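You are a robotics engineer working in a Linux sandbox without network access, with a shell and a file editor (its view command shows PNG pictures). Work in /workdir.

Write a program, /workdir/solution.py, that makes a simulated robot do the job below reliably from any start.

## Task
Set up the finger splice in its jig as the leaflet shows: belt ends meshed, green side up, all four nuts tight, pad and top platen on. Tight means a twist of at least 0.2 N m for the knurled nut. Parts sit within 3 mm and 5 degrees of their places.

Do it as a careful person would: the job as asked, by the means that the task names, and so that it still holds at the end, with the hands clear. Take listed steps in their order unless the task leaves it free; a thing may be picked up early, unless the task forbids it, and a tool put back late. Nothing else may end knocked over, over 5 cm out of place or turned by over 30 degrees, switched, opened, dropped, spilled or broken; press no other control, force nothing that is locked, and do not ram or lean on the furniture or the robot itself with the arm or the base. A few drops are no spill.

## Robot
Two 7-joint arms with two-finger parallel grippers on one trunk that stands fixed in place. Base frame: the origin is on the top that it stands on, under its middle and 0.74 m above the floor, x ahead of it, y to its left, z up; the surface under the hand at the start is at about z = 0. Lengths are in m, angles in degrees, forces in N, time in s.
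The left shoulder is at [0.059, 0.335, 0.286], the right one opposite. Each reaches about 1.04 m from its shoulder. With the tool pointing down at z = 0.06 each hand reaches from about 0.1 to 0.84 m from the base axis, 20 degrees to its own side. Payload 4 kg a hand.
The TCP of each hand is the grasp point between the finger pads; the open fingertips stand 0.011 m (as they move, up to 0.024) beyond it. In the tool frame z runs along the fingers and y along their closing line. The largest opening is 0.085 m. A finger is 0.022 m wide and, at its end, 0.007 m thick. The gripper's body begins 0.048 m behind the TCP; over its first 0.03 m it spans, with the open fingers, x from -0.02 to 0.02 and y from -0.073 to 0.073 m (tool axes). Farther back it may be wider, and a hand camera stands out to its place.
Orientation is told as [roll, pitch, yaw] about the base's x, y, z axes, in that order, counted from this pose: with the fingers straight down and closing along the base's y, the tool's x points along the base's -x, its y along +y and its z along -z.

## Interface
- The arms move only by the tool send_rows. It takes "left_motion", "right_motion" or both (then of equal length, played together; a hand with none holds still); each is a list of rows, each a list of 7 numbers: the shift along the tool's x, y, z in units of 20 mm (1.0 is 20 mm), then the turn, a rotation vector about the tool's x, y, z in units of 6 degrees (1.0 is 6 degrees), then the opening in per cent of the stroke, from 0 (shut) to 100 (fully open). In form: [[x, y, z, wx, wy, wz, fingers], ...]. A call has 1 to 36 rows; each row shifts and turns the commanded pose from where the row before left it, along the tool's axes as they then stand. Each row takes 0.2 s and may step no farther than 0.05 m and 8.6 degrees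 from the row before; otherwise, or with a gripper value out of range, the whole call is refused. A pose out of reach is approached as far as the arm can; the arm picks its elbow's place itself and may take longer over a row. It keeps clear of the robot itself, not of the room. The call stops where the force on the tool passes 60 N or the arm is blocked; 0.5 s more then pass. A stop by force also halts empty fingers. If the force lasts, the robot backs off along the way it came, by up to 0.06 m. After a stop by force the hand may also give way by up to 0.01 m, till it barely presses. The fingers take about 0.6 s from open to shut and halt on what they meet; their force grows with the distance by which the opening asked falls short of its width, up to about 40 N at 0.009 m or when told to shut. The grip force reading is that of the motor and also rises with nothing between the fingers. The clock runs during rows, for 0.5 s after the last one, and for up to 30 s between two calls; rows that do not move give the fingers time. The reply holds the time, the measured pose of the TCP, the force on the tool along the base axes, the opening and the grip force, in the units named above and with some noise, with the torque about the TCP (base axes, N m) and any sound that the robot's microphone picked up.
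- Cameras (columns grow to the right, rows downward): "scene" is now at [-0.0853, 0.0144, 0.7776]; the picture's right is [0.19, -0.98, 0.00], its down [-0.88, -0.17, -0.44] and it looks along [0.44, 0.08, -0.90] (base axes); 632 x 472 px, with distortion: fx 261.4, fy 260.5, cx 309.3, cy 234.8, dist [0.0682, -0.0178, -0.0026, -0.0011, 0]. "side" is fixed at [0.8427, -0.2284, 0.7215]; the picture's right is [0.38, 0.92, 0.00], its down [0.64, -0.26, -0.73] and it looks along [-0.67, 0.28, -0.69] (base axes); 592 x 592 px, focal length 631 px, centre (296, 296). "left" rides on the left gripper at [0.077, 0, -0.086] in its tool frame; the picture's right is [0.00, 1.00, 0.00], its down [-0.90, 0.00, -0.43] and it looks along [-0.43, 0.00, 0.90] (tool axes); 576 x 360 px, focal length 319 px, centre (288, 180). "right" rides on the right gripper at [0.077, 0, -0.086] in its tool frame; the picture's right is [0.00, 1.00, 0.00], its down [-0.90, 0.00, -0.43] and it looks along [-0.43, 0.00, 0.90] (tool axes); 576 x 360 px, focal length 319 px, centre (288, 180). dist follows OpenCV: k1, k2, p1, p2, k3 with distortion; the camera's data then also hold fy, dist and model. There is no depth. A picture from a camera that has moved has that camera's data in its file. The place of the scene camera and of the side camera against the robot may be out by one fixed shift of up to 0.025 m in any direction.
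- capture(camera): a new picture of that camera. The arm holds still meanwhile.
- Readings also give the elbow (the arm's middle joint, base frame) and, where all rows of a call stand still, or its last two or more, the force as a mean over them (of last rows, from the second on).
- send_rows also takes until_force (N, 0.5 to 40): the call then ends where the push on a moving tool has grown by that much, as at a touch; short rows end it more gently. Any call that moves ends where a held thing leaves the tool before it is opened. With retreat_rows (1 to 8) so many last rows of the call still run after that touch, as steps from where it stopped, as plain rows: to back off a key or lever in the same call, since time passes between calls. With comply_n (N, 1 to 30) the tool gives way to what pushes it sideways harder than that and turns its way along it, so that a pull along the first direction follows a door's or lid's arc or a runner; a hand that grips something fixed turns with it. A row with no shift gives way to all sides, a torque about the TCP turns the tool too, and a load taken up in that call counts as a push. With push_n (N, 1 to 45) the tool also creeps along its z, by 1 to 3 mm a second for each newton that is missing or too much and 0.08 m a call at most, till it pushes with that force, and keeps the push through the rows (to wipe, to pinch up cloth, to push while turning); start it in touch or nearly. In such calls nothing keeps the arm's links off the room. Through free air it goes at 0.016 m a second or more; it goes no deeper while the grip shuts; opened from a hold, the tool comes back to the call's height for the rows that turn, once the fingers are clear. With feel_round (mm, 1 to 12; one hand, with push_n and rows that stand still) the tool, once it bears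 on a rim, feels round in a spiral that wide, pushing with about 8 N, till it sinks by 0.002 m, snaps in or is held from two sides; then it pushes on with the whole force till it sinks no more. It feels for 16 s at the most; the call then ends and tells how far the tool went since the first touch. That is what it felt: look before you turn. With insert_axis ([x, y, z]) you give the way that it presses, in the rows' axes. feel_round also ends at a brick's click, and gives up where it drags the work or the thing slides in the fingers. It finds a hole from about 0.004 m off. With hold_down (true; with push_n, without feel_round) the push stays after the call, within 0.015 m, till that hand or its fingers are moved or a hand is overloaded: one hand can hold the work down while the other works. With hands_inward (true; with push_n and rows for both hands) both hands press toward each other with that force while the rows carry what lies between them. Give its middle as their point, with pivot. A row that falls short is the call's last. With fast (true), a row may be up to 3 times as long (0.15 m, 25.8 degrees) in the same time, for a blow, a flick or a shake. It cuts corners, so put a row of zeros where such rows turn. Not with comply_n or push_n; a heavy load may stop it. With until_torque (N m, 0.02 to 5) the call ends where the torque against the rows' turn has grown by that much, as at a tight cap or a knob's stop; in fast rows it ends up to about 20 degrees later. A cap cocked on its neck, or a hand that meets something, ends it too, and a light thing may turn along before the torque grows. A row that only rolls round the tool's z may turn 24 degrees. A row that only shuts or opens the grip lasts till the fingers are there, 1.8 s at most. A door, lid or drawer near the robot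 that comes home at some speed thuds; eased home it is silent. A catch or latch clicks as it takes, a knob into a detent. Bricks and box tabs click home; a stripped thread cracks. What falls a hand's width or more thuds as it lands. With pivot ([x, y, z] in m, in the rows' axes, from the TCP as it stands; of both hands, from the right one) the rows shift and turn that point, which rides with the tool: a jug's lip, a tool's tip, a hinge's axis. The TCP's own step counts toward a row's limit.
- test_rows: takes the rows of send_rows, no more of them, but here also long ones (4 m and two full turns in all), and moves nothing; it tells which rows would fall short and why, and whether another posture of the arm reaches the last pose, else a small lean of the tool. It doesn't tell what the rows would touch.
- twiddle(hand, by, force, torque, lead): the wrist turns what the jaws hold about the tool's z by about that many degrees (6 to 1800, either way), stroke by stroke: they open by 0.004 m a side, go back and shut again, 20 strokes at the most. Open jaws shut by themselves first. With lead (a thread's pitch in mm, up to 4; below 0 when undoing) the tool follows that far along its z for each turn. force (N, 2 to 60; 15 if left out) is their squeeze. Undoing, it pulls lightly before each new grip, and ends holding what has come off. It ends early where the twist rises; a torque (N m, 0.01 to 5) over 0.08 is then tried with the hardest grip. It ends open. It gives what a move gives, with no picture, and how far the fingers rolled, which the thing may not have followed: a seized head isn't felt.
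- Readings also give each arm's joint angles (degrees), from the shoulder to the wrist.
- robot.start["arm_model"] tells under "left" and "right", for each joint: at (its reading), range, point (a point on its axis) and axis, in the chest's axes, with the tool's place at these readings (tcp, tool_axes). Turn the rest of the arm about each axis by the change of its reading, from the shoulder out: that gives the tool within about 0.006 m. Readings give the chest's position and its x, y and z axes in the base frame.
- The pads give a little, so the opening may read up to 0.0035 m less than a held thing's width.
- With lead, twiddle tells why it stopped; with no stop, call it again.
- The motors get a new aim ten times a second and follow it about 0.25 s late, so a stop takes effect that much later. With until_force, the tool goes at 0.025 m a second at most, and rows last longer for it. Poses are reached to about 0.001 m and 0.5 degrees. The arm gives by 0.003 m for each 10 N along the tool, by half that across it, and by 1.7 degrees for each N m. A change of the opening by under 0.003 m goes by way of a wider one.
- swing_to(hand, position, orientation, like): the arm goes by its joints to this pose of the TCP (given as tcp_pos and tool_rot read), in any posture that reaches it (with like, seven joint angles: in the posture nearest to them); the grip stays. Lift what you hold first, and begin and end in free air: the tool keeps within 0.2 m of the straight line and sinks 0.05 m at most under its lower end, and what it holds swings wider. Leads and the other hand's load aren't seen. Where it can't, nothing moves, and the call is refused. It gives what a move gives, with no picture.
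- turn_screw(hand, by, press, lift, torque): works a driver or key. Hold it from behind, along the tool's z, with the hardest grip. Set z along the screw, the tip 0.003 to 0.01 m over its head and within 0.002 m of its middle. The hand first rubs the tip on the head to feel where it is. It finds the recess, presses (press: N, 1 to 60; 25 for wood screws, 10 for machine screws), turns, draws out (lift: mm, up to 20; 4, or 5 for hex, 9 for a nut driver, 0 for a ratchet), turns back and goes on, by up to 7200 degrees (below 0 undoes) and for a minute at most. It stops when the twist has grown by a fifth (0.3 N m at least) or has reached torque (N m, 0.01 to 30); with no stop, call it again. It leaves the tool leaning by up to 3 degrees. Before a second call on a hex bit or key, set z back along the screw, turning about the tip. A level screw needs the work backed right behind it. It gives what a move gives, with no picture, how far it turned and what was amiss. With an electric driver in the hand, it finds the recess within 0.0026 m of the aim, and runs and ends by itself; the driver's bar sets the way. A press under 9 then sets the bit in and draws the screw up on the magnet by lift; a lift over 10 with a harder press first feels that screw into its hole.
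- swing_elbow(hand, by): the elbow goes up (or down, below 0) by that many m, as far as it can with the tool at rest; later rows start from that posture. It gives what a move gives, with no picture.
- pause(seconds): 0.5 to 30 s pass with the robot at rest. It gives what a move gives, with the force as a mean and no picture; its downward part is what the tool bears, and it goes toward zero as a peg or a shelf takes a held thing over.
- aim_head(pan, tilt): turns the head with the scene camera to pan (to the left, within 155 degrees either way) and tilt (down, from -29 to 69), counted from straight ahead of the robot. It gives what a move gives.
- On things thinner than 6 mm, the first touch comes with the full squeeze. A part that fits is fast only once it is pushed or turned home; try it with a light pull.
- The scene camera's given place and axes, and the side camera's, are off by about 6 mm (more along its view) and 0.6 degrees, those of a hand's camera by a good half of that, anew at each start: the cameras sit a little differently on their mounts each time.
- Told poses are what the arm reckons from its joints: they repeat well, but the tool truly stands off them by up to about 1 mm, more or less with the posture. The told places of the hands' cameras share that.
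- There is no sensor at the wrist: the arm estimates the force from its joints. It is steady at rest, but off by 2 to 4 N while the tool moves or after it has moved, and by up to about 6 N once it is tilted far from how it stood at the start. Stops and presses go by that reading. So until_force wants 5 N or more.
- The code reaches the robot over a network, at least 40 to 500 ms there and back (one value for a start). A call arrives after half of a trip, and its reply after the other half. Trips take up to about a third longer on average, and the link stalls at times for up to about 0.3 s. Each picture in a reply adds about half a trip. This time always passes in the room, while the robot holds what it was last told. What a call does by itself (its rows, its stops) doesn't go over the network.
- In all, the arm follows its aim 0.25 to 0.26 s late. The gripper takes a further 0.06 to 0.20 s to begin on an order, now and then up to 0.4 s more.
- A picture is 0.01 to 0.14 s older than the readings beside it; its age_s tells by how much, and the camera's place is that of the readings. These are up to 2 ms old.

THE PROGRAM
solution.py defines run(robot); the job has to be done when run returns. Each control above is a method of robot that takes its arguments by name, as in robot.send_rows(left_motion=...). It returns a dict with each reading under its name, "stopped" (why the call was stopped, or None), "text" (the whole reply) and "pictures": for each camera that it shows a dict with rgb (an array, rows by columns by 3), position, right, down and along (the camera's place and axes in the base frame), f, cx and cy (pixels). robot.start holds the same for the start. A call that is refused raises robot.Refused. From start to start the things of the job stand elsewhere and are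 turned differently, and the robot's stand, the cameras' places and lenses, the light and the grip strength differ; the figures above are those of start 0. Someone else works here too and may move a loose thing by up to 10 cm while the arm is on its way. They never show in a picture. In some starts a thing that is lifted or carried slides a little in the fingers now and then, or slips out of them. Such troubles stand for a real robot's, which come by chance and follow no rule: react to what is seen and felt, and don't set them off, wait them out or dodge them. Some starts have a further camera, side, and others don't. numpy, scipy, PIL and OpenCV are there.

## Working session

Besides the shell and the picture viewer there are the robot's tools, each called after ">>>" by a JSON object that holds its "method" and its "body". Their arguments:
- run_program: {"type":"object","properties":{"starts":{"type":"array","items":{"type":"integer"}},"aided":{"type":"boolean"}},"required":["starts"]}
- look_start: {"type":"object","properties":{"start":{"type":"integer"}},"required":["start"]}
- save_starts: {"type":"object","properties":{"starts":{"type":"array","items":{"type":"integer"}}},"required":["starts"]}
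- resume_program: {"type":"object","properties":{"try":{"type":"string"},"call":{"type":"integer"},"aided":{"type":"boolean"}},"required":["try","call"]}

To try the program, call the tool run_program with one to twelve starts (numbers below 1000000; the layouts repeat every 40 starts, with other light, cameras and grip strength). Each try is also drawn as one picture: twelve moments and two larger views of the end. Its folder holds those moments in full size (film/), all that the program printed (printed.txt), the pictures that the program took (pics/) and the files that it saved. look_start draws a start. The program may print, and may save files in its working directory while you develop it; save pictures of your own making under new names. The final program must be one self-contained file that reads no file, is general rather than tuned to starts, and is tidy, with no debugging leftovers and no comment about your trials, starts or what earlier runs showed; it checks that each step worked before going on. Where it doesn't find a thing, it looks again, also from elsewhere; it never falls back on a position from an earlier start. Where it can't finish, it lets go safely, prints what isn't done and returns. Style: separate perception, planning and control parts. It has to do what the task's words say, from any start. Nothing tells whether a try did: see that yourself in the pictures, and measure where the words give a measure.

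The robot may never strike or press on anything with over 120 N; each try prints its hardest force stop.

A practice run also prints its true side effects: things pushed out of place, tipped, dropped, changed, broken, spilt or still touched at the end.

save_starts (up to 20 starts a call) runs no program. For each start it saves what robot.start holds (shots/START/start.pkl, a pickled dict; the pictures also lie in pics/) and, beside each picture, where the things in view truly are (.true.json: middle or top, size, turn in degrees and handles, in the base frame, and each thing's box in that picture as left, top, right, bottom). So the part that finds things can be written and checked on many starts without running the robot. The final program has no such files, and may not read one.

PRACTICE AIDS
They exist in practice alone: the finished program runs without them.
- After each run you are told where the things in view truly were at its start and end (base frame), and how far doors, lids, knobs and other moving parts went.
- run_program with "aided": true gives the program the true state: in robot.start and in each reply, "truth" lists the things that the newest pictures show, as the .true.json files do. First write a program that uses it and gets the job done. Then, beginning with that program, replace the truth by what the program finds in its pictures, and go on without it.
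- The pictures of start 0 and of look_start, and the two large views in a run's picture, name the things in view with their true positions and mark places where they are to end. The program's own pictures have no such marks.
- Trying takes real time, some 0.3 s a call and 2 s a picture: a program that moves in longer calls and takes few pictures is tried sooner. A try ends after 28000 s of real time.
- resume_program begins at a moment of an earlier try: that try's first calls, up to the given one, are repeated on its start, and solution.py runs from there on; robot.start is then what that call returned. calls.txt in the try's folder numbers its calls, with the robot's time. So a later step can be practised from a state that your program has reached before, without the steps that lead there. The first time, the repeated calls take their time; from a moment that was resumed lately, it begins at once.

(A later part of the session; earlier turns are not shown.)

```bash
cd /workdir/dev; cat src/4_planning.py
```

```text
# ======================================================================================================
# Planning
# ======================================================================================================

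CARRY_HEIGHT = 70 * MM              # of a part's foot; clears all that lies on the bench or in the jig
RELEASE_PLAY = 4 * MM


class Chain:
    """An arm's joints, and the way in which they follow a path of the tool."""

    def __init__(self, model, chest):
        self.zero, self.limits = np.radians(model['at']), np.radians(model['range'])
        self.points = apply(chest, model['point'])
        axes = np.array(model['axis']) @ chest[:3, :3].T
        self.axes = axes / norm(axes, axis=1)[:, None]
        self.tool = chest @ pose(model['tcp'], np.transpose(model['tool_axes']))
        self.shoulder = np.append(self.points[0, :2], self.points[1, 2])
        self.column = Boxes.post(*self.shoulder[:2], 47 * MM, self.shoulder[2] + 50 * MM)
        aside = level_pose(*self.shoulder[:2], 0, np.sign(self.shoulder[1]) * 65 * DEG)
        self.parked = aside @ level_pose(0.45, 0, 0.33, np.pi) @ pose(axes=POINTING_DOWN)
        upper, lower = norm(np.diff(self.points[[1, 3, 5]], axis=0), axis=1)
        bends = np.array([self.limits[3, 1] - 1 * DEG, 14 * DEG])
        self.near, self.far = np.sqrt(upper ** 2 + lower ** 2 + 2 * upper * lower * np.cos(bends))

    def forward(self, joints):
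        """The tool's pose, and each joint's point and axis."""
        spin, shift, points, axes = np.eye(3), np.zeros(3), [], []
        for point, axis, angle in zip(self.points, self.axes, joints - self.zero):
            points.append(spin @ point + shift)
            axes.append(spin @ axis)
            spin = spin @ turn(axis * angle)
            shift = points[-1] - spin @ point
        return pose(shift, spin) @ self.tool, np.array(points), np.array(axes)

    def follow(self, joints, path):
        """The joint angles along a path, by the least joint motion; None if they leave their good range."""
        margins = np.array([4, 4, 55, 0.5, 55, 3, 6]) * DEG
        low = np.minimum(self.limits[:, 0] + margins, joints - 0.2 * DEG)
        high = np.maximum(self.limits[:, 1] - margins, joints + 0.2 * DEG)
        trail = []
        for target in path:
            for _ in range(2):
                tool, points, axes = self.forward(joints)
                error = np.append(target[:3, 3] - tool[:3, 3], turn_vector(target[:3, :3] @ tool[:3, :3].T))
                rates = np.hstack([np.cross(axes, tool[:3, 3] - points), axes])
                step = rates @ np.linalg.solve(rates.T @ rates + 1e-6 * np.eye(6), error)
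                joints = joints + step
            if abs(step).max() > 0.1 or (joints < low).any() or (joints > high).any():
                return None
            trail.append(joints)
        return trail

    def links(self, joints):
        shoulder, elbow, wrist = self.forward(joints)[1][[1, 3, 5]]
        return Boxes.rod(shoulder, elbow, 0.048) + Boxes.rod(elbow, wrist, 0.045)

    def strain(self, *tools):
        """A cost that grows toward the ends of the arm's reach, and is infinite beyond them."""
        spans = [norm(apply(tool, WRIST) - self.shoulder) for tool in tools]
        spare = min(min(spans) - self.near, self.far - max(spans))
        return 0.8 * max(0.0, 1 - spare / 0.04) if spare > 0 else np.inf

    def raised(self, tool, height):
        """A tool pose lifted to a height, and drawn in as far as it must be to stay in reach."""
        tool = shifted(tool, UP * max(0.0, height - tool[2, 3]))
        *outward, rise = apply(tool, WRIST) - self.shoulder
        share = min(1.0, np.sqrt((self.far - 0.04) ** 2 - rise ** 2) / norm(outward))
        return shifted(tool, np.append(outward, 0) * (share - 1))

    def azimuth(self, tool):
        x, y, _ = apply(tool, WRIST) - self.shoulder
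        return np.arctan2(y, x)

    def twist(self, tool):
        """How far the hand is turned from the middle of its range, where its camera is on the outside."""
        return wrapped(yaw_of(tool) - self.azimuth(tool))

    def upright(self, point, twist):
        """The pose of the tool pointing down at a point, with that twist."""
        tool = pose(point, POINTING_DOWN)
        return pose(point, turn(UP * (twist - self.twist(tool))) @ POINTING_DOWN)


def sweep(start, end, centre, angle, bend):
    """Poses from start to end that turn by angle about the vertical.

    The wrist goes straight with bend 0, and on an arc round centre with bend 1.
    """
    ends = [complex(*(apply(frame, WRIST) - centre)[:2]) for frame in (start, end)]
    swing = np.angle(ends[1] / ends[0])
    lean = turn_vector(turn(-UP * angle) @ end[:3, :3] @ start[:3, :3].T)

    def at(k):
        arc = (abs(ends[0]) * (1 - k) + abs(ends[1]) * k) * np.exp(1j * (np.angle(ends[0]) + swing * k))
        wrist = (ends[0] * (1 - k) + ends[1] * k) * (1 - bend) + arc * bend
        axes = turn(UP * angle * k) @ turn(lean * k) @ start[:3, :3]
        x, y = (centre - axes @ WRIST)[:2] + (wrist.real, wrist.imag)
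        return pose((x, y, start[2, 3] * (1 - k) + end[2, 3] * k), axes)

    speed = 6 * norm(np.diff([at(k)[:3, 3] for k in np.linspace(0, 1, 7)], axis=0), axis=1).max()
    count = int(max(speed / (42 * MM), np.hypot(angle, norm(lean)) / (7.5 * DEG))) + 1
    return [at(k) for k in np.arange(1, count + 1) / count]


def orbit(tool, axis_frame, angle, pitch=0.0):
    """Poses that carry the tool round a frame's z axis by angle, rising by pitch for each turn."""
    count = int(abs(angle) / (8.2 * DEG)) + 1
    local = inverse(axis_frame) @ tool
    return [axis_frame @ level_pose(0, 0, pitch * a / (2 * np.pi), a) @ local
            for a in angle * np.arange(1, count + 1) / count]


def above(frame):
    """A part's pose, lifted to where it is carried."""
    return shifted(frame, UP * (max(CARRY_HEIGHT - frame[2, 3], 35 * MM) + 50 * MM * np.sin(slope_of(frame))))


@dataclass(eq=False)
class Grip:
    """A way to hold a part."""
    kind: Kind
    hold: np.ndarray                # the tool in the part's frame
    play: float = 0.0               # between each open jaw and the part
    cost: float = 0.0
    righted: 'Grip' = None          # what this grip is to a toppled nut, once that is turned up

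    @property
    def placing(self):
        return self.righted or self

    @property
    def opening(self):
        return self.kind.width + 2 * self.play

    @cached_property
    def hand(self):
        """The hand on its way down and as it shuts, in the tool frame."""
        return gripper(self.opening) + fingers(self.kind.width)

    @property
    def load(self):
        return self.kind.solid.at(inverse(self.hold))


def leaning_tool(lean):
    """The axes of the tool leaning about its closing line, away from its camera."""
    return turn((0, lean, 0)) @ POINTING_DOWN


@lru_cache
def grips_of(kind, lean, places):
    axes = leaning_tool(lean)
    corner = np.array([HALF_FINGER * (1 - lean / (45 * DEG)), 0, kind.tip_height])
    tool = pose(corner + axes @ (HALF_FINGER, 0, -finger_reach(kind.width)), axes)
    yaws = np.arange(0, 360, 180 if kind.symmetry else 15) * DEG
    return [Grip(kind, level_pose(place, 0, 0, yaw) @ tool, 7 * MM, 4 * lean + 0.25 * rank)
            for rank, place in enumerate(places) for yaw in yaws]


@lru_cache
def righting_grips(kind):
    """Grips with which a toppled nut is taken, turned up by a quarter turn at most, and set down."""
    righted = NUT_ON_SIDE if kind is NUT_ON_HEAD else NUT
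    change = nut_at_rest(righted) @ inverse(nut_at_rest(kind))
    head = apply(nut_at_rest(kind), NUT_HEAD[1:].mean() * UP)
    reach = finger_reach(kind.width)
    corners = [(HALF_FINGER * s, 0, reach) for s in SIGNS]
    grips = []
    for lean, facing in itertools.product(np.arange(-40, 61, 10) * DEG, SIGNS):
        last_lean = lean - facing * (kind.tip - righted.tip)
        if -41 * DEG < last_lean < 61 * DEG:
            axes = np.diag([facing, facing, 1]) @ leaning_tool(lean)
            holds = (pose(head - axes @ (x * MM, 0, reach - depth * MM), axes)
                     for depth in range(8, -3, -1) for x in (0, 2, -2, 4, -4))
            hold = next(hold for hold in holds
                        if min(apply(frame, corners)[:, 2].min() for frame in (hold, change @ hold)) > 0.6 * MM)
            cost = abs(lean + last_lean - 25 * DEG) + 0.3 * (lean > last_lean)
            grips += [Grip(kind, spin @ hold, 7 * MM, cost, Grip(righted, change @ hold))
                      for spin in like_poses(kind, pose())]
    return grips


def seating_grips(kind):
    """The grips with which a part may go into the jig. A nut has to be held upright, to be turned."""
    leans = [0] if kind in NUTS else range(0, 41, 10)
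    return [] if kind.tip else [grip for lean in leans for grip in grips_of(kind, lean * DEG, kind.grip_places)]


def fetching_grips(kind):
    """The grips with which a part may be moved on the bench."""
    if kind.tip:
        return righting_grips(kind)
    return [grip for lean in range(0, 61, 10) for grip in grips_of(kind, lean * DEG, kind.grip_places + kind.spare_places)]


@dataclass(eq=False)
class Plan:
    """How an arm takes a part to a goal."""
    arm: object
    part: Part
    grip: Grip
    goal: np.ndarray                # the part's pose there
    seated: bool                    # whether the goal is its seat, or a stop on the bench
    approach: list                  # legs, each a list of tool poses
    path: list                      # all tool poses of the plan


class Space:
    """The room in which one arm moves, while the other is parked."""

    def __init__(self, world, arm, other, slack):
        self.world, self.arm, self.chain = world, arm, arm.chain
        far_arm = other.chain
        self.leaflet = world.leaflet_solid.grown(4 * MM - slack)
        robot = (TRUNK + self.chain.column + far_arm.column + gripper(FULL_OPENING).at(far_arm.parked)
                 + Boxes.rod(far_arm.shoulder + 0.1 * UP, apply(far_arm.parked, WRIST), 0.05))
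        upright = self.leaflet + robot.grown(4 * MM - slack)
        built = world.built.grown(-1 * MM - slack / 4)
        self.solid = upright + built
        self.wide = upright.grown(14 * MM) + built

    def trail(self, joints, path, body, solid):
        """The joint angles at the end of a path, or None if the arm cannot go it with that body."""
        if body.at(*path).touch(solid):
            return None
        trail = self.chain.follow(joints, path)
        if trail is None or sum(map(self.chain.links, trail[::-3]), Boxes()).touch(self.leaflet):
            return None
        return trail[-1]

    def detours(self, start, end):
        """Yields the poses to pass between start and end: none, above them, or beside one of them."""
        yield []
        for height in (0.2, 0.36):
            yield [self.chain.raised(frame, height) for frame in (start, end) if frame[2, 3] < height]
        sides = [shifted(frame, (x, y, 0.05)) for frame in (start, end) for x, y in circle(0.16, 8)]
        sides.sort(key=lambda side: gap(start, side)[0] + gap(side, end)[0])
        yield from ([side] for side in sides if self.chain.strain(side) < 0.5)

    def routes(self, joints, start, end, body):
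        """Yields legs from start to end, the plainest first, with the joint angles at their end."""
        chain = self.chain
        solid = self.solid if body.at(start, end).touch(self.wide) else self.wide
        for stops, bend, other_way in itertools.product(self.detours(start, end), (1, 0), (False, True)):
            legs = []
            for first, last in zip([start] + stops, stops + [end]):
                angle = wrapped(yaw_of(last) - yaw_of(first))
                if abs(angle) > 20 * DEG:
                    angle = (chain.twist(last) - chain.twist(first)
                             + wrapped(chain.azimuth(last) - chain.azimuth(first)))
                    angle -= other_way * np.copysign(2 * np.pi, angle)
                legs.append(sweep(first, last, chain.shoulder, angle, bend))
            reached = self.trail(joints, sum(legs, []), body, solid)
            if reached is not None:
                yield legs, reached

    def route(self, end):
        """Legs that take the arm, with what it holds, to a tool pose; None if there are none."""
        return next(self.routes(self.arm.joints, self.arm.tool, end, self.arm.body), (None,))[0]

    def dip_cost(self, hand, tool, hover):
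        """What it costs to lower the hand from hover to tool; infinite if it does not fit there."""
        cost = self.chain.strain(tool, hover)
        if np.isinf(cost):
            return cost
        hand = hand.at(tool, hover)
        if hand.touch(self.wide):
            cost += np.inf if hand.touch(self.solid) else 0.7
        return cost + 0.05 * self.chain.twist(tool) ** 2

    def grasp(self, part, grip):
        """The cost of taking a part with a grip, and the grip, narrower where that is needed."""
        tool, hover = part.pose @ grip.hold, above(part.pose) @ grip.hold
        cost = self.dip_cost(grip.hand, tool, hover)
        if np.isinf(cost):
            return cost, grip
        distance, angle = gap(self.arm.tool, hover)
        cost += distance + 0.03 * angle + 0.3 * (part.blur > 0) + 0.3 * self.arm.parked
        if part.blur:
            return cost + grip.cost, grip
        others = self.world.loose_solid(but=part, exact=True).grown(1 * MM)
        options = [(np.inf if option.hand.at(tool).touch(others) else
                    option.cost + 4 * self.world.clutter(part, tool, option.opening), option)
                   for option in (grip, replace(grip, play=2.5 * MM, cost=grip.cost + 0.5))]
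        extra, grip = min(options, key=lambda option: option[0])
        return cost + extra, grip

    def placing_cost(self, grip, goal):
        return self.dip_cost(replace(grip, play=RELEASE_PLAY).hand, goal @ grip.hold, above(goal) @ grip.hold)

    def carry(self, joints, start, grip, goals):
        """Goal, legs and way down for a part held at the tool pose start; None if there is no way."""
        body = gripper(grip.kind.width) + grip.load
        costs = [self.placing_cost(grip, goal) + np.dot(gap(start, goal @ grip.hold), (1, 0.1)) for goal in goals]
        for goal in [goals[k] for k in np.argsort(costs)[:3] if np.isfinite(costs[k])]:
            hover = above(goal) @ grip.hold
            down = line(hover, goal @ grip.hold)
            for legs, reached in itertools.islice(self.routes(joints, start, hover, body), 2):
                if self.chain.follow(reached, down + line(down[-1], hover)):
                    return goal, legs, down
        return None


class Planner:
    """Chooses arm, grip and route."""

    def __init__(self, world, arms):
        self.world, self.arms = world, arms
        self.failures = []          # tool poses at which a grasp went wrong

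    def space(self, arm, slack=0.0):
        """The arm's room. What was planned with none has some slack left when it comes to be done."""
        return Space(self.world, arm, next(other for other in self.arms if other is not arm), slack)

    def choices(self, arms, parts, grips, goals):
        """The cheapest ways to take one of the parts, as (space, part, grip)."""
        choices = []
        for space, part in itertools.product(map(self.space, arms), parts):
            for grip in grips(part.kind):
                cost, grip = space.grasp(part, grip)
                if np.isfinite(cost):
                    cost += min(space.placing_cost(grip.placing, goal) for goal in goals[::1 + len(goals) // 12])
                    cost += 2 * sum(max(np.divide(gap(part.pose @ grip.hold, failure), (6 * MM, 20 * DEG))) < 1
                                    for failure in self.failures)
                    choices.append((cost, space, part, grip))
        choices.sort(key=lambda choice: choice[0])
        return [choice[1:] for choice in choices[:30] if np.isfinite(choice[0])]

    def plans(self, arms, parts, grips, goals, seated):
        """Yields plans that take one of the parts to one of the goals, the best first."""
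        for space, part, grip in self.choices(arms, parts, grips, goals) if goals else ():
            arm, hover = space.arm, above(part.pose) @ grip.hold
            dip = line(hover, part.pose @ grip.hold) + line(part.pose @ grip.hold, hover)
            body = gripper(max(grip.opening, arm.width))
            for legs, joints in itertools.islice(space.routes(arm.joints, arm.tool, hover, body), 2):
                lifted = arm.chain.follow(joints, dip)
                carry = lifted and space.carry(lifted[-1], hover, grip.placing, goals)
                if carry:
                    goal, onward, down = carry
                    yield Plan(arm, part, grip, goal, seated, legs, sum(legs + [dip] + onward + [down], []))
                    break

    def seat_poses(self, seat):
        return like_poses(seat.kind, self.world.jig @ seat.pose)

    def direct_plans(self, arms, parts, seat):
        """Plans that take a part straight to its seat."""
        return self.plans(arms, parts, seating_grips, self.seat_poses(seat), True)

    def fetch_plans(self, arms, parts, seat, view):
        """Plans that move a part to a stop on the bench, from where it can be taken to its seat."""
        return self.plans(arms, parts, fetching_grips, self.free_stops(seat, view), False)

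    def free_stops(self, seat, view):
        """Poses on bare bench, near the jig, from which an upright hand takes a part to this seat with ease."""
        kind, world = seat.kind, self.world
        taken = world.fixtures + world.loose_solid()
        reach = abs(kind.outline).max(0) + (15 * MM, 27 * MM)
        room = Boxes((0, 0, 0.02), np.eye(3), (*reach, 0.02))
        floor = np.array([(x, y, 0) for x in np.linspace(-1, 1, 15) * reach[0]
                          for y in np.linspace(-1, 1, 7) * reach[1]])
        served = [(space, grip) for space in map(self.space, self.arms) for grip in seating_grips(kind)[:2]
                  if any(np.isfinite(space.placing_cost(grip, goal)) for goal in self.seat_poses(seat))]
        places = apply(world.jig, [(x, y, 0) for x, y in itertools.product(np.arange(-.45, .46, .03), repeat=2)])
        stops, used = [], []
        for place in sorted(places[places[:, 0] > 0.12], key=lambda place: norm(place - world.jig[:3, 3])):
            if len(used) < 6 and all(norm(place - other) > 0.1 for other in used):
                frames = like_poses(kind, level_pose(*place, yaw_of(world.jig)))
                if kind.symmetry:
                    frames = [frames[0] @ level_pose(0, 0, 0, yaw * DEG) for yaw in range(0, 360, 30)]
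                frames = [frame for frame in frames if not room.at(frame).touch(taken)
                          and bare_bench(view, apply(frame, floor), taken).all()]
                if any(space.placing_cost(grip, frame) < 0.5 for space, grip in served for frame in frames):
                    used.append(place)
                    stops += frames
        return stops
```

```bash
cd /workdir/dev; cat src/5_control.py; cat src/9_debug.py; cat build.sh
```

```text
# ======================================================================================================
# Control
# ======================================================================================================

ROWS_PER_CALL = 36
PARKED_JOINTS = [-65, 19, 0, 79, 0, 82, 0]


class Trouble(Exception):
    """A step did not work."""


class GivingUp(Exception):
    """A step did not work, though it was tried in all the ways there are."""


class Arm:
    """One arm with its gripper and its camera. Each move starts from the measured pose."""

    def __init__(self, robot, side):
        self.robot, self.side = robot, side
        start = robot.start
        self.chain = Chain(start['arm_model'][side], pose(start['chest position'], np.transpose(start['chest axes'])))
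        self.read(start)
        self.mount = inverse(self.tool) @ told_camera(start['pictures'][side])
        self.jaws = FULL_OPENING    # the opening asked
        self.grip = None            # how it holds a part
        self.least_width = 0.0      # under which the part is gone
        self.parked = False
        self.tint = None

    def read(self, reply):
        angles = reply[f'{self.side}_tool_rot']
        axes = Rotation.from_euler('xyz', angles, degrees=True).as_matrix() @ POINTING_DOWN
        self.tool = pose(reply[f'{self.side}_tcp_pos'], axes)
        self.joints = np.radians(reply[f'{self.side}_joint angles'])
        self.width = reply[f'{self.side}_width']
        return reply

    @property
    def body(self):
        hand = gripper(self.width)
        return hand + self.grip.load if self.grip else hand

    @property
    def load_pose(self):
        return self.tool @ inverse(self.grip.hold)

    def look(self):
        picture = self.robot.capture(camera=self.side)['pictures'][self.side]
        return View(picture, self.tool @ self.mount, self.tint, fingers(self.width).grown(2 * MM).at(self.tool))

    def rows(self, path, opening):
        steps = [inverse(here) @ there for here, there in zip([self.tool] + path, path)]
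        percent = float(np.clip(100 * opening / FULL_OPENING, 0, 100))
        return [[*map(float, step[:3, 3] / (20 * MM)), *map(float, turn_vector(step[:3, :3]) / (6 * DEG)), percent]
                for step in steps]

    def can_go(self, path, opening):
        """Whether the robot itself finds the path in reach and clear of its own body."""
        sparse = path[::-1][::1 + len(path) // ROWS_PER_CALL][::-1]
        try:
            return 'fall short' not in self.robot.test_rows(**{f'{self.side}_motion': self.rows(sparse, opening)})['text']
        except self.robot.Refused:
            return False

    def send(self, path, **options):
        """Runs a path; gives why it was stopped, or None."""
        self.parked = False
        rows = self.rows(path, self.jaws)
        for first in range(0, len(rows), ROWS_PER_CALL):
            motion = {f'{self.side}_motion': rows[first:first + ROWS_PER_CALL]}
            stopped = self.read(self.robot.send_rows(**motion, **options))['stopped']
            if self.grip and (self.width < self.least_width or 'left the tool' in (stopped or '')):
                name, self.grip = self.grip.kind.name, None
                raise Trouble(f'the {name} slipped out of the {self.side} hand')
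            if stopped:
                return stopped
        return None

    def go(self, *legs):
        for leg in legs:
            stopped = self.send(leg + leg[-1:])
            distance, angle = gap(self.tool, leg[-1])
            if stopped or distance > 12 * MM or angle > 4 * DEG:
                raise Trouble(f'the {self.side} arm did not get where it was sent')

    def error(self, target):
        """How far the tool is from a pose, in units of what the arm can hold."""
        x, y, z = (target - self.tool)[:3, 3]
        return max(np.hypot(x, y) / (0.45 * MM), abs(z) / (0.8 * MM), gap(self.tool, target)[1] / (0.5 * DEG))

    def settle(self, target, tolerance=1.0):
        """Goes a short way to a pose, and takes out what is left of the error."""
        for _ in range(3):
            if self.error(target) < tolerance:
                return
            self.go(line(self.tool, target, 20 * MM))

    def feel(self, target, force, step=5 * MM):
        """Goes toward a pose until it touches something; tells whether it did."""
        return bool(self.send(line(self.tool, target, step) + [target], until_force=force))

    def rise(self, height):
        self.go(line(self.tool, shifted(self.tool, UP * height)))

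    def set_jaws(self, opening):
        self.grip = None
        if abs(opening - self.jaws) > 0.5 * MM:
            self.jaws = opening
            self.send([self.tool] * 3)

    def shut(self, grip):
        """Shuts the jaws on a part; tells whether they hold something of its width."""
        kind = grip.kind
        self.set_jaws(0.0 if kind.squeeze == 1 else kind.width - kind.squeeze * 9 * MM)
        if -4 * MM < self.width - kind.width < 2 * MM:
            self.grip, self.least_width = grip, max(self.width - 3.5 * MM, (self.width + self.jaws) / 2)
        return self.grip is not None

    def release(self):
        self.set_jaws(min(self.width + 2 * RELEASE_PLAY + 1 * MM, FULL_OPENING))

    def raise_elbow(self):
        """Brings the elbow back to the top of its circle, from where the arm turns farthest both ways."""
        if abs(self.joints[[2, 4]]).max() > 25 * DEG:
            with contextlib.suppress(self.robot.Refused):
                self.read(self.robot.swing_elbow(hand=self.side, by=0.3))

    def swing_to_parked(self):
        angles = Rotation.from_matrix(self.chain.parked[:3, :3] @ POINTING_DOWN).as_euler('xyz', degrees=True)
        self.read(self.robot.swing_to(hand=self.side, position=self.chain.parked[:3, 3].tolist(),
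                                      orientation=angles.tolist(), like=PARKED_JOINTS))

    def twiddle(self, angle, torque):
        """Turns a nut clockwise by up to angle. Gives the torque at which it stopped, 0 if it did not."""
        text = self.read(self.robot.twiddle(hand=self.side, by=float(angle / DEG), force=15, torque=torque,
                                            lead=PITCH / MM))['text']
        self.jaws = self.width
        slipped = re.search(r'at about ([\d.]+) N m', text)
        if slipped:
            return float(slipped.group(1))
        return torque if 'rose to the torque asked for' in text else 0.0


# ---- development only -------------------------------------------------------------------------------
import pickle as _pickle, time as _time, traceback as _tb, functools as _ft
np.set_printoptions(precision=1, suppress=True, linewidth=220)
_LIMIT = 1700
_REC, _T0, _NOW, _DEPTH = [], _time.time(), [0.0], [0]
def _show(T):
    return np.r_[T[:3, 3] * 1000, turn_vector(T[:3, :3] @ turn(-UP * yaw_of(T)))[:2] / DEG, yaw_of(T) / DEG]
_LINES, _print = [], print
def _log(*a):
    text = ' '.join(map(str, (f'{len(_REC) - 1:3d} {_NOW[0]:5.0f}', ' ' * _DEPTH[0], *a))); _LINES.append(text)
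    if _ECHO: _print(text)
_ECHO = globals().get('ECHO', False)
def print(*a):
    _log('**', *a)
    if not _ECHO: _print(len(_REC) - 1, *a)
class _Proxy:
    def __init__(s, robot): s.r = robot; s.Refused = robot.Refused; s.start = robot.start; s.keep('start', {}, robot.start)
    def keep(s, name, k, r):
        if isinstance(r, dict):
            r = {a: b for a, b in r.items() if a != 'truth'}
            r['pictures'] = {c: {a: b for a, b in p.items() if a != 'rgb'} for c, p in r.get('pictures', {}).items()}
            _NOW[0] = r.get('t', _NOW[0])
        _REC.append((name, k, r))
    def __getattr__(s, name):
        def call(**k):
            if _NOW[0] > _LIMIT: raise SystemError('DEV time limit')
            try: r = getattr(s.r, name)(**k)
            except s.Refused as e:
                s.keep(name, k, str(e)); _log('REFUSED', name, e); raise
            s.keep(name, k, r)
            extra = [l[:170] for l in r['text'].split('\n') if not l.startswith(('left_', 'right_', 'chest', 'head', 't:', 'stops so', 'every row')) and 'joints allow' not in l and 'as far as the arm can: row 1' not in l and 'changed by as much' not in l]
            if extra and name != 'capture': _log('  >', name, extra)
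            return r
        return call
def _trace(owner, name, before=None, after=None):
    raw = owner[name] if isinstance(owner, dict) else owner.__dict__[name]
    static = isinstance(raw, staticmethod); f = raw.__func__ if static else raw
    @_ft.wraps(f)
    def g(*a, **k):
        if before: _log(name, *before(*a, **k)); _DEPTH[0] += 1
        try: r = f(*a, **k)
        finally: _DEPTH[0] -= bool(before)
        if after:
            out = after(r, *a, **k)
            if out is not None: _log(name, '=', *out)
        return r
    if isinstance(owner, dict): owner[name] = g
    else: setattr(owner, name, staticmethod(g) if static else g)
_G = globals()
def _fit(f, e): return (_show(inverse(e) @ f.pose), round(float(f.share), 2), f.count)
_trace(Job, 'work_on', lambda s, seat: ('=====', seat.kind.name, f'real {_time.time() - _T0:.0f}'))
_trace(Job, 'recover', lambda s, seat: ())
_trace(Job, 'park', None, lambda r, s, arm: None)
_trace(Job, 'measure_camera', None, lambda r, s, arm: (arm.side, arm.mount[:3, 3] * 1000, _show(s.world.jig)))
_trace(Job, 'get_bearings', None, lambda r, s: ('shift', s.scene_shift * 1000, 'leaflet', s.world.leaflet is not None and _show(s.world.leaflet)))
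_trace(World, 'note', None, lambda r, w, v, c, h: (h, [(p.kind.name[:5] + str(round(p.kind.tip / DEG) or ''), *(int(x * 1000) for x in p.pose[:3, 3]), *([round(p.blur * 1000)] if p.blur else [])) for p in w.parts if h > .25 or norm((p.pose[:3, 3] - c)[:2]) < h * 1.3],))
_trace(Job, 'plan_for', None, lambda p, s, *a: ('none',) if p is None else (p.arm.side, 'seat' if p.seated else 'FETCH', _show(p.part.pose), round(p.part.kind.tip / DEG) or '', 'lean', round(slope_of(p.grip.hold) / DEG), 'play', p.grip.play, 'at', (p.grip.hold[:3, 3] * 1000).round(), 'legs', len(p.approach), (p.arm.joints / DEG).round()))
_trace(_G, 'fit_held', None, lambda f, v, k, e: _fit(f, e))
_trace(_G, 'fit_jig', None, lambda f, v, e, *a, **k: _fit(f, e))
_trace(_G, 'best_fit', None, lambda f, v, k, e, sp, *a, **kw: _fit(f, e) if _tb.extract_stack()[-3].name in ('lies_true', 'nut_on') else None)
_trace(World, 'exact', None, lambda r, w, v, p, o: None if _tb.extract_stack()[-3].name == 'note' else (r and (_show(inverse(p.pose) @ r.pose), round(r.kind.tip / DEG)),))
_trace(Arm, 'feel', None, lambda r, a, t, *x: (r, (a.tool - t)[:3, 3] * 1000))
_trace(Arm, 'shut', None, lambda r, a, g: (r, a.width))
_trace(Arm, 'swing_to_parked', lambda a: (a.side, (a.joints / DEG).round()))
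_trace(Arm, 'twiddle', None, lambda r, a, an, t: (r, round(an / DEG), _show(a.tool)[:3]))
_trace(Job, 'lower', None, lambda r, a, w, s: (r, (a.tool - s)[:3, 3] * 1000))
_trace(Job, 'start_nut', None, lambda r, j, a, s: (r, (a.tool - s)[:3, 3] * 1000))
_trace(Job, 'nut_on', None, lambda r, *a: (r and round(r[1] * 1000, 2),))
_trace(Job, 'wind_back', None, lambda r, j, a, p: ((a.joints / DEG).round(),))
_trace(Job, 'sits', None, lambda r, *a: (r,))
_run = run
def run(robot):
    try: _run(_Proxy(robot))
    except Exception: print(_tb.format_exc())
    finally:
        _log(f'END real {_time.time() - _T0:.0f} cpu {_time.process_time():.0f}')
        if type(robot).__name__ != 'Replay':
            with open('rec.pkl', 'wb') as f: _pickle.dump(_REC, f)
            with open('log.txt', 'w') as f: f.write('\n'.join(_LINES) + '\n')
#!/bin/bash
cd /workdir/dev/src
python3 - "$1" <<'P'
import glob,sys
parts=[open(f).read().rstrip('\n') for f in sorted(glob.glob('[1-6]_*.py'))]
s='\n\n\n'.join(parts)+'\n'
if sys.argv[1]!='final': s+=open('9_debug.py').read()
open('/workdir/solution.py','w').write(s); compile(s,'solution.py','exec'); print(len(s.splitlines()),'lines')
P
```

```bash
cd /workdir/dev; cat src/6_job.py
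```

```text
# ======================================================================================================
# The job
# ======================================================================================================

TIGHT_TORQUE, ASKED_TORQUE, SNUG_TORQUE = 0.26, 0.34, 0.08
SNUG_GAP = 0.8 * MM                 # left under a bar's first nut, so that the bar stays level for the second
NUDGES = np.array([(0, 0), (0, 0), (0, 0.5), (0, -0.5), (0.6, 0), (-0.6, 0), (0, 1), (0, -1)]) * MM
TRIES_PER_SEAT = 12


class Job:
    def __init__(self, robot):
        self.robot = robot
        self.arms = [Arm(robot, side) for side in ('left', 'right')]
        self.world = World()
        self.planner = Planner(self.world, self.arms)
        self.scene_shift = np.zeros(3)

    def do(self):
        """Takes the leaflet's steps in their order, and goes on after a mishap."""
        self.get_bearings()
        tries, mishap = collections.Counter(), False
        while seat := self.world.next_seat():
            tries[seat] += 1
            if tries[seat] > TRIES_PER_SEAT:
                raise GivingUp(f'the {seat.kind.name} could not be put in its place')
            try:
                if mishap:
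                    self.recover(seat)
                    mishap = False
                self.work_on(seat)
            except Trouble as trouble:
                print(f'Trying again: {trouble}.')
                mishap = True
        self.park_all()

    def work_on(self, seat):
        if not seat.filled:
            self.bring(seat)
        if seat.filled:
            if seat.kind is NUT:
                self.run_down(seat)
            seat.done, self.world.mislaid = True, None

    def undone(self):
        seats = self.world.seats
        loose = [seat for seat in seats if seat.kind is NUT and not (seat.done and self.world.mate(seat).done)]
        return ([f'{seat.kind.name} not in place' for seat in seats if not seat.filled]
                + ['nut not tight' for seat in loose if seat.filled])

    # -------------------------------------------------------------------------------- moving about

    def move(self, arm, tool):
        """Takes an arm to a pose in free air, the other one parked; tells whether there was a way."""
        legs = self.planner.space(arm).route(tool)
        if legs is None or not self.make_way(arm).can_go(sum(legs, []), arm.jaws):
            return False
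        arm.go(*legs)
        return True

    def make_way(self, arm):
        for other in self.arms:
            if other is not arm:
                self.park(other)
        return arm

    def park(self, arm):
        if arm.parked:
            return
        arm.raise_elbow()
        legs = self.planner.space(arm).route(arm.chain.parked)
        if legs and arm.can_go(sum(legs, []), arm.jaws):
            arm.go(*legs)
        else:
            self.climb(arm)
        if not gap(arm.tool, arm.chain.parked)[0] < 0.02 or abs(arm.joints[[2, 4]]).max() > 75 * DEG:
            arm.swing_to_parked()
        arm.parked = True

    def park_all(self):
        for arm in self.arms:
            self.park(arm)

    @staticmethod
    def climb(arm):
        """Lifts the hand over the leaflet's height, drawing it in where it is far out."""
        arm.go(line(arm.tool, arm.chain.raised(arm.tool, 0.37)))

    # -------------------------------------------------------------------------------- finding things

    def scene_view(self, picture=None):
        picture = picture or self.robot.capture(camera='scene')['pictures']['scene']
        return View(picture, shifted(told_camera(picture), self.scene_shift))

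    def get_bearings(self):
        """Finds the jig and the leaflet, measures both hand cameras against the jig, and notes the parts."""
        world = self.world
        for arm in self.arms:
            self.climb(arm)
        self.park_all()
        for aim in (None, (0, 62), (35, 55), (-35, 55)):
            if aim:
                self.robot.aim_head(pan=aim[0], tilt=aim[1])
            view = self.scene_view()
            world.jig = find_jig(view, (0.45, 0), 0.55)
            if world.jig is not None:
                world.leaflet = find_leaflet(view, world.jig)
            if world.leaflet is not None:
                break
        if world.jig is None:
            raise Trouble('the jig was not found')
        seen_jig, seen_leaflet = world.jig, world.leaflet
        for arm in sorted(self.arms, key=lambda arm: -norm(arm.chain.shoulder - world.jig[:3, 3])):
            self.measure_camera(arm)
            self.scene_shift = (world.jig - seen_jig)[:3, 3]
            if seen_leaflet is not None:
                world.leaflet = shifted(seen_leaflet, self.scene_shift)
        if world.jig is seen_jig:
            raise Trouble('neither hand camera made out the jig')
        world.note(self.scene_view(view.picture), world.jig[:3, 3], 0.6)

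    def measure_camera(self, arm):
        """Looks at the jig with the hand turned in several ways, which shows how its camera really sits."""
        world, told_mount, sightings = self.world, arm.mount, []
        spots = apply(world.jig, [(u * MM, 0, 0) for u in (0, 30, -30, 60, -60, 90, -90)])
        spot = min(spots, key=lambda spot: arm.chain.strain(pose(spot + 0.1 * UP, POINTING_DOWN)))
        for twist, height in ((0, 0.17), (100, 0.1), (0, 0.1), (-100, 0.1), (50, 0.13), (-50, 0.13), (150, 0.13)):
            if len(sightings) < 4 and self.move(arm, arm.chain.upright(spot + UP * height, twist * DEG)):
                view = arm.look()
                arm.tint = view.tint if arm.tint is None else arm.tint
                rough = world.jig if sightings else find_jig(view, world.jig[:3, 3], 0.06)
                fit = rough is not None and fit_jig(view, nearest_like(2, rough, world.jig), reach=12)
                if fit and fit.share > 0.8:
                    sightings.append((arm.tool, inverse(view.camera) @ fit.pose))
                    arm.mount, world.jig = calibrate(told_mount, sightings)

    def look_around(self, arm, half):
        """Notes the parts that a hand's camera sees around the spot it points at."""
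        view = arm.look()
        ahead = view.camera[:3, 2]
        self.world.note(view, view.eye - ahead * view.eye[2] / min(ahead[2], -0.5), half)
        return view

    def look_over_jig(self):
        """Looks at the whole jig from its two long sides; yields after each look."""
        for side in SIGNS:
            tool = self.world.jig @ level_pose(0, 19 * MM * side, 0.13, side * 90 * DEG) @ pose(axes=POINTING_DOWN)
            for arm in sorted(self.arms, key=lambda arm: arm.parked):
                if self.move(arm, tool):
                    yield self.look_around(arm, 0.25)
                    break

    def lookouts(self):
        """Looks for parts from ever more places; yields after each look."""
        for arm in self.arms:
            if not arm.parked and self.move(arm, arm.chain.upright(arm.tool[:3, 3] * (1, 1, 0) + 0.25 * UP, 0)):
                yield self.look_around(arm, 0.3)
        if self.world.mislaid:
            yield from self.look_over_jig()
        self.park_all()
        yield self.world.note(self.scene_view(), self.world.jig[:3, 3], 0.7)
        for arm in self.arms:
            yield self.look_around(arm, 0.42)
        for azimuth, twist in ((0, 0), (-50, 0), (-20, 170), (35, 170), (105, 0)):
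            for arm in self.arms:
                angle = azimuth * DEG * np.sign(arm.chain.shoulder[1])
                spot = apply(level_pose(*arm.chain.shoulder[:2], 0, angle), (0.45, 0, 0.33))
                if self.move(arm, arm.chain.upright(spot, twist * DEG)):
                    yield self.look_around(arm, 0.42)

    def jig_in(self, view, part_solid):
        """The jig's pose as this very view shows it, for comparison with a part in the same view."""
        world = self.world
        fit = fit_jig(view, world.jig, (world.seated() + part_solid).grown(2 * MM), reach=5)
        return fit.pose if fit.good and gap(fit.pose, world.jig)[0] < 5 * MM else world.jig

    # -------------------------------------------------------------------------------- taking a part

    def plan_for(self, seat, arms, parts):
        """The best plan to bring one of these parts nearer to the seat that the robot confirms, or None."""
        def plans():
            yield from itertools.islice(self.planner.direct_plans(arms, parts, seat), 12)
            yield from itertools.islice(self.planner.fetch_plans(arms, parts, seat, self.scene_view()), 20)

        if not parts:
            return None
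        for arm in arms:
            if not arm.parked:
                arm.raise_elbow()
        return next((plan for plan in plans() if self.make_way(plan.arm).can_go(plan.path, plan.grip.opening)), None)

    def choose(self, seat, lookouts):
        """A plan for the seat. Goes on looking for parts as long as there is none."""
        for _ in itertools.chain([None], lookouts):
            plan = self.plan_for(seat, self.arms, self.world.next_parts(seat.kind))
            if plan:
                return plan
        raise GivingUp(f'no {seat.kind.name} was found in reach')

    def take(self, seat):
        """Goes to a part for the seat, makes sure of where it lies, and lifts it."""
        lookouts, plan = self.lookouts(), None
        for _ in range(10):
            sought = plan or self.choose(seat, lookouts)
            arm = sought.arm
            arm.jaws = sought.grip.opening
            arm.go(*sought.approach)
            plan = self.plan_for(seat, [arm], self.world.check(arm.look(), sought.part))
            if not plan:
                self.planner.failures.append(sought.part.pose @ sought.grip.hold)
            elif max(np.divide(gap(arm.tool, plan.approach[-1][-1]), (40 * MM, 35 * DEG))) < 1:
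                self.grasp(plan)
                return plan
        raise Trouble(f'no {seat.kind.name} stayed where it was seen')

    def grasp(self, plan):
        arm, part, grip, world = plan.arm, plan.part, plan.grip, self.world
        tool = part.pose @ grip.hold
        self.planner.failures.append(tool)
        arm.jaws = grip.opening
        arm.go(*plan.approach)
        arm.settle(above(part.pose) @ grip.hold, 3)
        if arm.feel(shifted(tool, 2 * MM * UP), 9) and arm.tool[2, 3] > tool[2, 3] + 3 * MM:
            raise Trouble(f'the fingers met something on their way to the {part.kind.name}')
        world.parts.remove(part)
        seen = world.exact(arm.look(), part, world.loose_solid(exact=True))
        if not seen or seen.kind is not part.kind or max(np.divide(gap(seen.pose, part.pose), (6 * MM, 15 * DEG))) > 1:
            raise Trouble(f'the {part.kind.name} is not between the fingers')
        arm.settle(seen.pose @ grip.hold, 1.3)
        self.pick_up(arm, grip)
        self.planner.failures.pop()

    def pick_up(self, arm, grip):
        """Shuts the fingers on the part between them, and lifts it."""
        if not arm.shut(grip):
            raise Trouble(f'the fingers did not hold the {grip.kind.name}')
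        lifted = above(arm.load_pose) @ grip.hold
        if arm.feel(shifted(arm.tool, 12 * MM * UP), 18):
            arm.release()
            raise Trouble(f'the {grip.kind.name} did not come free')
        arm.go(line(arm.tool, lifted, 20 * MM))
        arm.grip = grip.placing
        self.check_grip(arm)

    @staticmethod
    def check_grip(arm):
        """Measures how the part sits in the fingers. Gives the view."""
        view = arm.look()
        fit = fit_held(view, arm.grip.kind, arm.load_pose)
        if fit.good:
            arm.grip = replace(arm.grip, hold=inverse(fit.pose) @ arm.tool)
        return view

    # -------------------------------------------------------------------------------- placing a part

    def carry(self, arm, goals):
        """Carries the held part to above one of the goals. Gives that goal, or None if there is no way."""
        for slack in (2 * MM, 8 * MM):
            way = self.planner.space(arm, slack).carry(arm.joints, arm.tool, arm.grip, goals)
            if way and arm.can_go(sum(way[1], []) + way[2], arm.jaws):
                arm.go(*way[1])
                return way[0]
            arm.raise_elbow()
        return None

    def put_down(self, arm, stops):
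        """Leaves the held part at one of the stops on the bench or, with no way there, where it is."""
        stop = self.carry(arm, stops)
        if stop is not None:
            self.check_grip(arm)
            arm.settle(above(stop) @ arm.grip.hold, 4)
        tool = shifted(arm.tool, -UP * arm.load_pose[2, 3])
        if not arm.feel(shifted(tool, 5 * MM * UP), 10):
            arm.feel(shifted(tool, -3 * MM * UP), 7, 2 * MM)
        self.world.parts.append(Part(arm.grip.kind, arm.load_pose, 3 * MM))
        arm.release()
        arm.rise(CARRY_HEIGHT)

    def line_up(self, arm, place):
        """Holds the part at a place over the jig, going by pictures that show both. Gives the jig's pose."""
        for _ in range(4):
            view = self.check_grip(arm)
            jig = self.jig_in(view, arm.grip.load.at(arm.tool))
            target = jig @ place @ arm.grip.hold
            error, height = arm.error(target), (arm.tool - target)[2, 3]
            if height > 5 * MM:
                arm.settle(shifted(target, UP * height), 3)
                if arm.feel(target, 10):
                    raise Trouble(f'the {arm.grip.kind.name} met something over the jig')
                continue
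            arm.settle(target)
            if error < 4:
                break
        return jig

    def put_in(self, arm, seat, goal):
        """Puts the held part in its seat, and lets go of it."""
        if self.carry(arm, [goal]) is None:
            self.planner.failures.append(shifted(arm.tool, UP * (seat.kind.stand - CARRY_HEIGHT)))
            raise Trouble(f'there is no way to carry the {seat.kind.name} to its place')
        place = inverse(self.world.jig) @ goal
        if seat.kind is NUT:
            place = self.wind_back(arm, place)
        for x, y in NUDGES:
            stages = [place @ pose((x, y, 0)) @ stage for stage in (*seat.way_in, pose())]
            jig = self.line_up(arm, shifted(stages[0], UP * (seat.entry + 3 * MM - place[2, 3])))
            waiting = arm.tool
            *way_in, seated = (jig @ stage @ arm.grip.hold for stage in stages)
            if self.start_nut(arm, seated) if seat.kind is NUT else self.lower(arm, way_in, seated):
                arm.release()
                return
            arm.rise((waiting - arm.tool)[2, 3])
        raise Trouble(f'the {seat.kind.name} did not go into its place')

    @staticmethod
    def lower(arm, way_in, seated):
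        """Takes the part along its way in, and down till it bears; tells whether that is in its seat."""
        if any(arm.feel(stage, 9, 2 * MM) for stage in way_in):
            return False
        if way_in:
            arm.settle(way_in[-1])
        pressed = shifted(seated, -2.5 * MM * UP)
        arm.send(line(arm.tool, seated, 2 * MM) + line(seated, pressed, 2 * MM) + [pressed], until_force=9)
        return arm.tool[2, 3] < seated[2, 3] + 2.2 * MM

    def sits(self, arm, seat):
        """Whether the hand's camera shows a part lying true in the seat."""
        view = arm.look()
        jig = self.jig_in(view, seat.kind.solid.at(self.world.jig @ seat.pose))
        return lies_true(view, seat, jig, self.world.seated().grown(-0.5 * MM))

    def bring(self, seat):
        """Takes a part to the seat, or to a stop on the way there."""
        plan = self.take(seat)
        arm = plan.arm
        if not plan.seated:
            self.put_down(arm, [plan.goal])
            return
        self.put_in(arm, seat, plan.goal)
        if seat.kind is not NUT:
            arm.rise(CARRY_HEIGHT - seat.pose[2, 3])
            if not self.sits(arm, seat):
                raise Trouble(f'the {seat.kind.name} does not lie true in its place')
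        seat.filled = True

    # -------------------------------------------------------------------------------- after a mishap

    def recover(self, seat):
        """Frees the working arm, and looks at what has become of the part."""
        world, at_jig = self.world, False
        world.mislaid = seat.kind
        for arm in self.arms:
            if arm.parked:
                continue
            at_jig = not arm.grip and world.over_jig(arm.tool, 60 * MM)
            self.free(arm, seat)
            if at_jig and not seat.filled:
                seat.filled = self.nut_on(arm, seat) is not None if seat.kind is NUT else self.sits(arm, seat)
            if not seat.filled:
                self.look_around(arm, 0.25)
        if not seat.filled and (at_jig or world.missing(seat.kind)):
            for _ in self.look_over_jig():
                if not world.missing(seat.kind):
                    break

    def free(self, arm, seat):
        """Lifts the hand clear, and lays what it still holds on a free spot of the bench."""
        if not arm.grip:
            arm.release()
        lift = CARRY_HEIGHT + 30 * MM - arm.tool[2, 3]
        if lift > 0 and arm.feel(shifted(arm.tool, lift * UP), 20):
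            arm.release()
            arm.rise(lift)
        if arm.grip:
            self.put_down(arm, self.planner.free_stops(seat, self.scene_view()))

    # -------------------------------------------------------------------------------- the nuts

    def wind_back(self, arm, place):
        """Turns the held nut anticlockwise over its stud, to gain room for its first turn. Gives its place."""
        stud = self.world.jig @ place
        space = self.planner.space(arm)
        arm.raise_elbow()
        for twist in (150, 170, 120, 90):
            angle = twist * DEG - arm.chain.twist(arm.tool)
            back = orbit(arm.tool, stud, angle)
            path = back + orbit(back[-1], stud, -FIRST_TURN)
            if space.trail(arm.joints, path, arm.body, space.solid) is not None and arm.can_go(path, arm.jaws):
                arm.go(back)
                return place @ level_pose(0, 0, 0, angle)
        raise Trouble('the wrist has no room to start the nut')

    def start_nut(self, arm, seated):
        """Sets the nut on its stud and gives it a first turn. Tells whether the thread then holds it."""
        touching = shifted(seated, UP * (THREAD_START - BAR_TOP))
        arm.feel(shifted(touching, -3.5 * MM * UP), 6, 1 * MM)
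        if arm.tool[2, 3] > touching[2, 3] + 1.3 * MM:
            return False
        stud = seated @ inverse(arm.grip.hold)
        pressing = shifted(arm.tool, -1 * MM * UP)
        arm.send([pressing] + orbit(pressing, stud, -FIRST_TURN, PITCH))
        low = arm.tool[2, 3]
        arm.feel(shifted(arm.tool, 6 * MM * UP), 11, 1.5 * MM)
        if arm.tool[2, 3] < low + 2 * MM:
            return True
        arm.rise(4 * MM)
        arm.go(orbit(arm.tool, stud, FIRST_TURN))
        return False

    def nut_on(self, arm, seat):
        """The pose of the nut on a stud, as the hand's camera shows it, and the gap under it; or None."""
        view = arm.look()
        stud = self.jig_in(view, NUT.solid.at(self.world.jig @ seat.pose)) @ seat.pose
        fit = best_fit(view, NUT, shifted(stud, 2 * MM * UP), spread_of(0.15, 0.15, 3, 0.1, 0.1, 1),
                       [pose(), pose(3 * MM * UP)], reach=10)
        return (fit.pose, (inverse(stud) @ fit.pose)[2, 3]) if fit.good else None

    def straddle(self, seat):
        """Puts open fingers round the nut on a stud. Gives the arm, the nut's pose and the gap under it."""
        stud = self.world.jig @ seat.pose
        lift = UP * (NUT.tip_height + finger_reach(NUT.width))
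        for arm in self.arms:
            if not arm.parked and norm((arm.tool - stud)[:2, 3]) < 5 * MM:
                break
        else:
            arm = self.reach_over(above(stud)[:3, 3] + lift)
        for _ in range(2):
            seen = self.nut_on(arm, seat)
            if seen is None:
                seat.filled = seat.done = False
                raise Trouble('there is no nut on the stud')
            target = pose(seen[0][:3, 3] + lift, turn(UP * (yaw_of(arm.tool) + np.pi)) @ POINTING_DOWN)
            height = arm.tool[2, 3] - target[2, 3]
            if height < 5 * MM:
                break
            arm.settle(shifted(target, UP * height), 3)
            arm.set_jaws(NUT.width + 13 * MM)
            if arm.feel(target, 9):
                raise Trouble('the fingers met something on their way to the nut')
        arm.settle(target, 1.3)
        return arm, *seen

    def reach_over(self, point):
        """Takes whichever arm can to this point over the jig, with the hand upright."""
        for arm in self.arms:
            if not arm.parked and arm.tool[2, 3] < point[2] - 5 * MM:
                arm.rise(point[2] - arm.tool[2, 3])
        for arm in sorted(self.arms, key=lambda arm: arm.chain.strain(pose(point, POINTING_DOWN)) + 0.6 * arm.parked):
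            for twist in (np.clip(arm.chain.twist(arm.tool), -1, 1), 0, 1.5, -1.5):
                if self.move(arm, arm.chain.upright(point, twist)):
                    return arm
        raise Trouble('no arm reaches the stud')

    def run_down(self, seat):
        """Runs a started nut down. When both nuts of its bar are on, tightens them by turns."""
        mate = self.world.mate(seat)
        for nut in (seat, mate, seat) if mate.filled else (seat,):
            arm = self.screw_down(nut, tight=mate.filled)
        arm.rise(CARRY_HEIGHT - BAR_TOP)

    def screw_down(self, seat, tight):
        """Turns a nut till it is tight, or else till it is nearly down. Gives the arm that did it."""
        before = np.inf
        for _ in range(6):
            arm, nut, space_below = self.straddle(seat)
            if not tight and space_below < SNUG_GAP + 0.5 * MM:
                return arm
            if space_below > max(before - 0.5 * MM, 2.5 * MM):
                self.start_again(arm, seat, nut)
                before = np.inf
                continue
            turns = 5 if tight else min(space_below - SNUG_GAP, 2.9 * MM) / PITCH
            torque = arm.twiddle(turns * 2 * np.pi, ASKED_TORQUE if tight else SNUG_TORQUE)
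            if tight and torque >= TIGHT_TORQUE and self.straddle(seat)[2] < 2.5 * MM:
                return arm
            if not tight and torque:
                return arm
            before = space_below
        raise Trouble('the nut did not come tight')

    def start_again(self, arm, seat, nut):
        """Lifts a nut that does not follow the thread off its stud, and starts it anew."""
        seat.filled = seat.done = False
        self.pick_up(arm, Grip(NUT, inverse(nut) @ arm.tool))
        self.put_in(arm, seat, self.world.jig @ seat.pose)
        seat.filled = True

    def let_go(self):
        """Leaves the bench safely after giving up."""
        for arm in self.arms:
            with contextlib.suppress(Trouble, self.robot.Refused):
                if not arm.parked:
                    self.free(arm, self.world.next_seat())
                    self.park(arm)


def run(robot):
    job = Job(robot)
    try:
        job.do()
        print('The splice is set up.')
    except (Trouble, GivingUp, robot.Refused) as reason:
        job.let_go()
        print(f'Stopped, as {reason}. Not done: {", ".join(job.undone()) or "parking the arms"}.')
```

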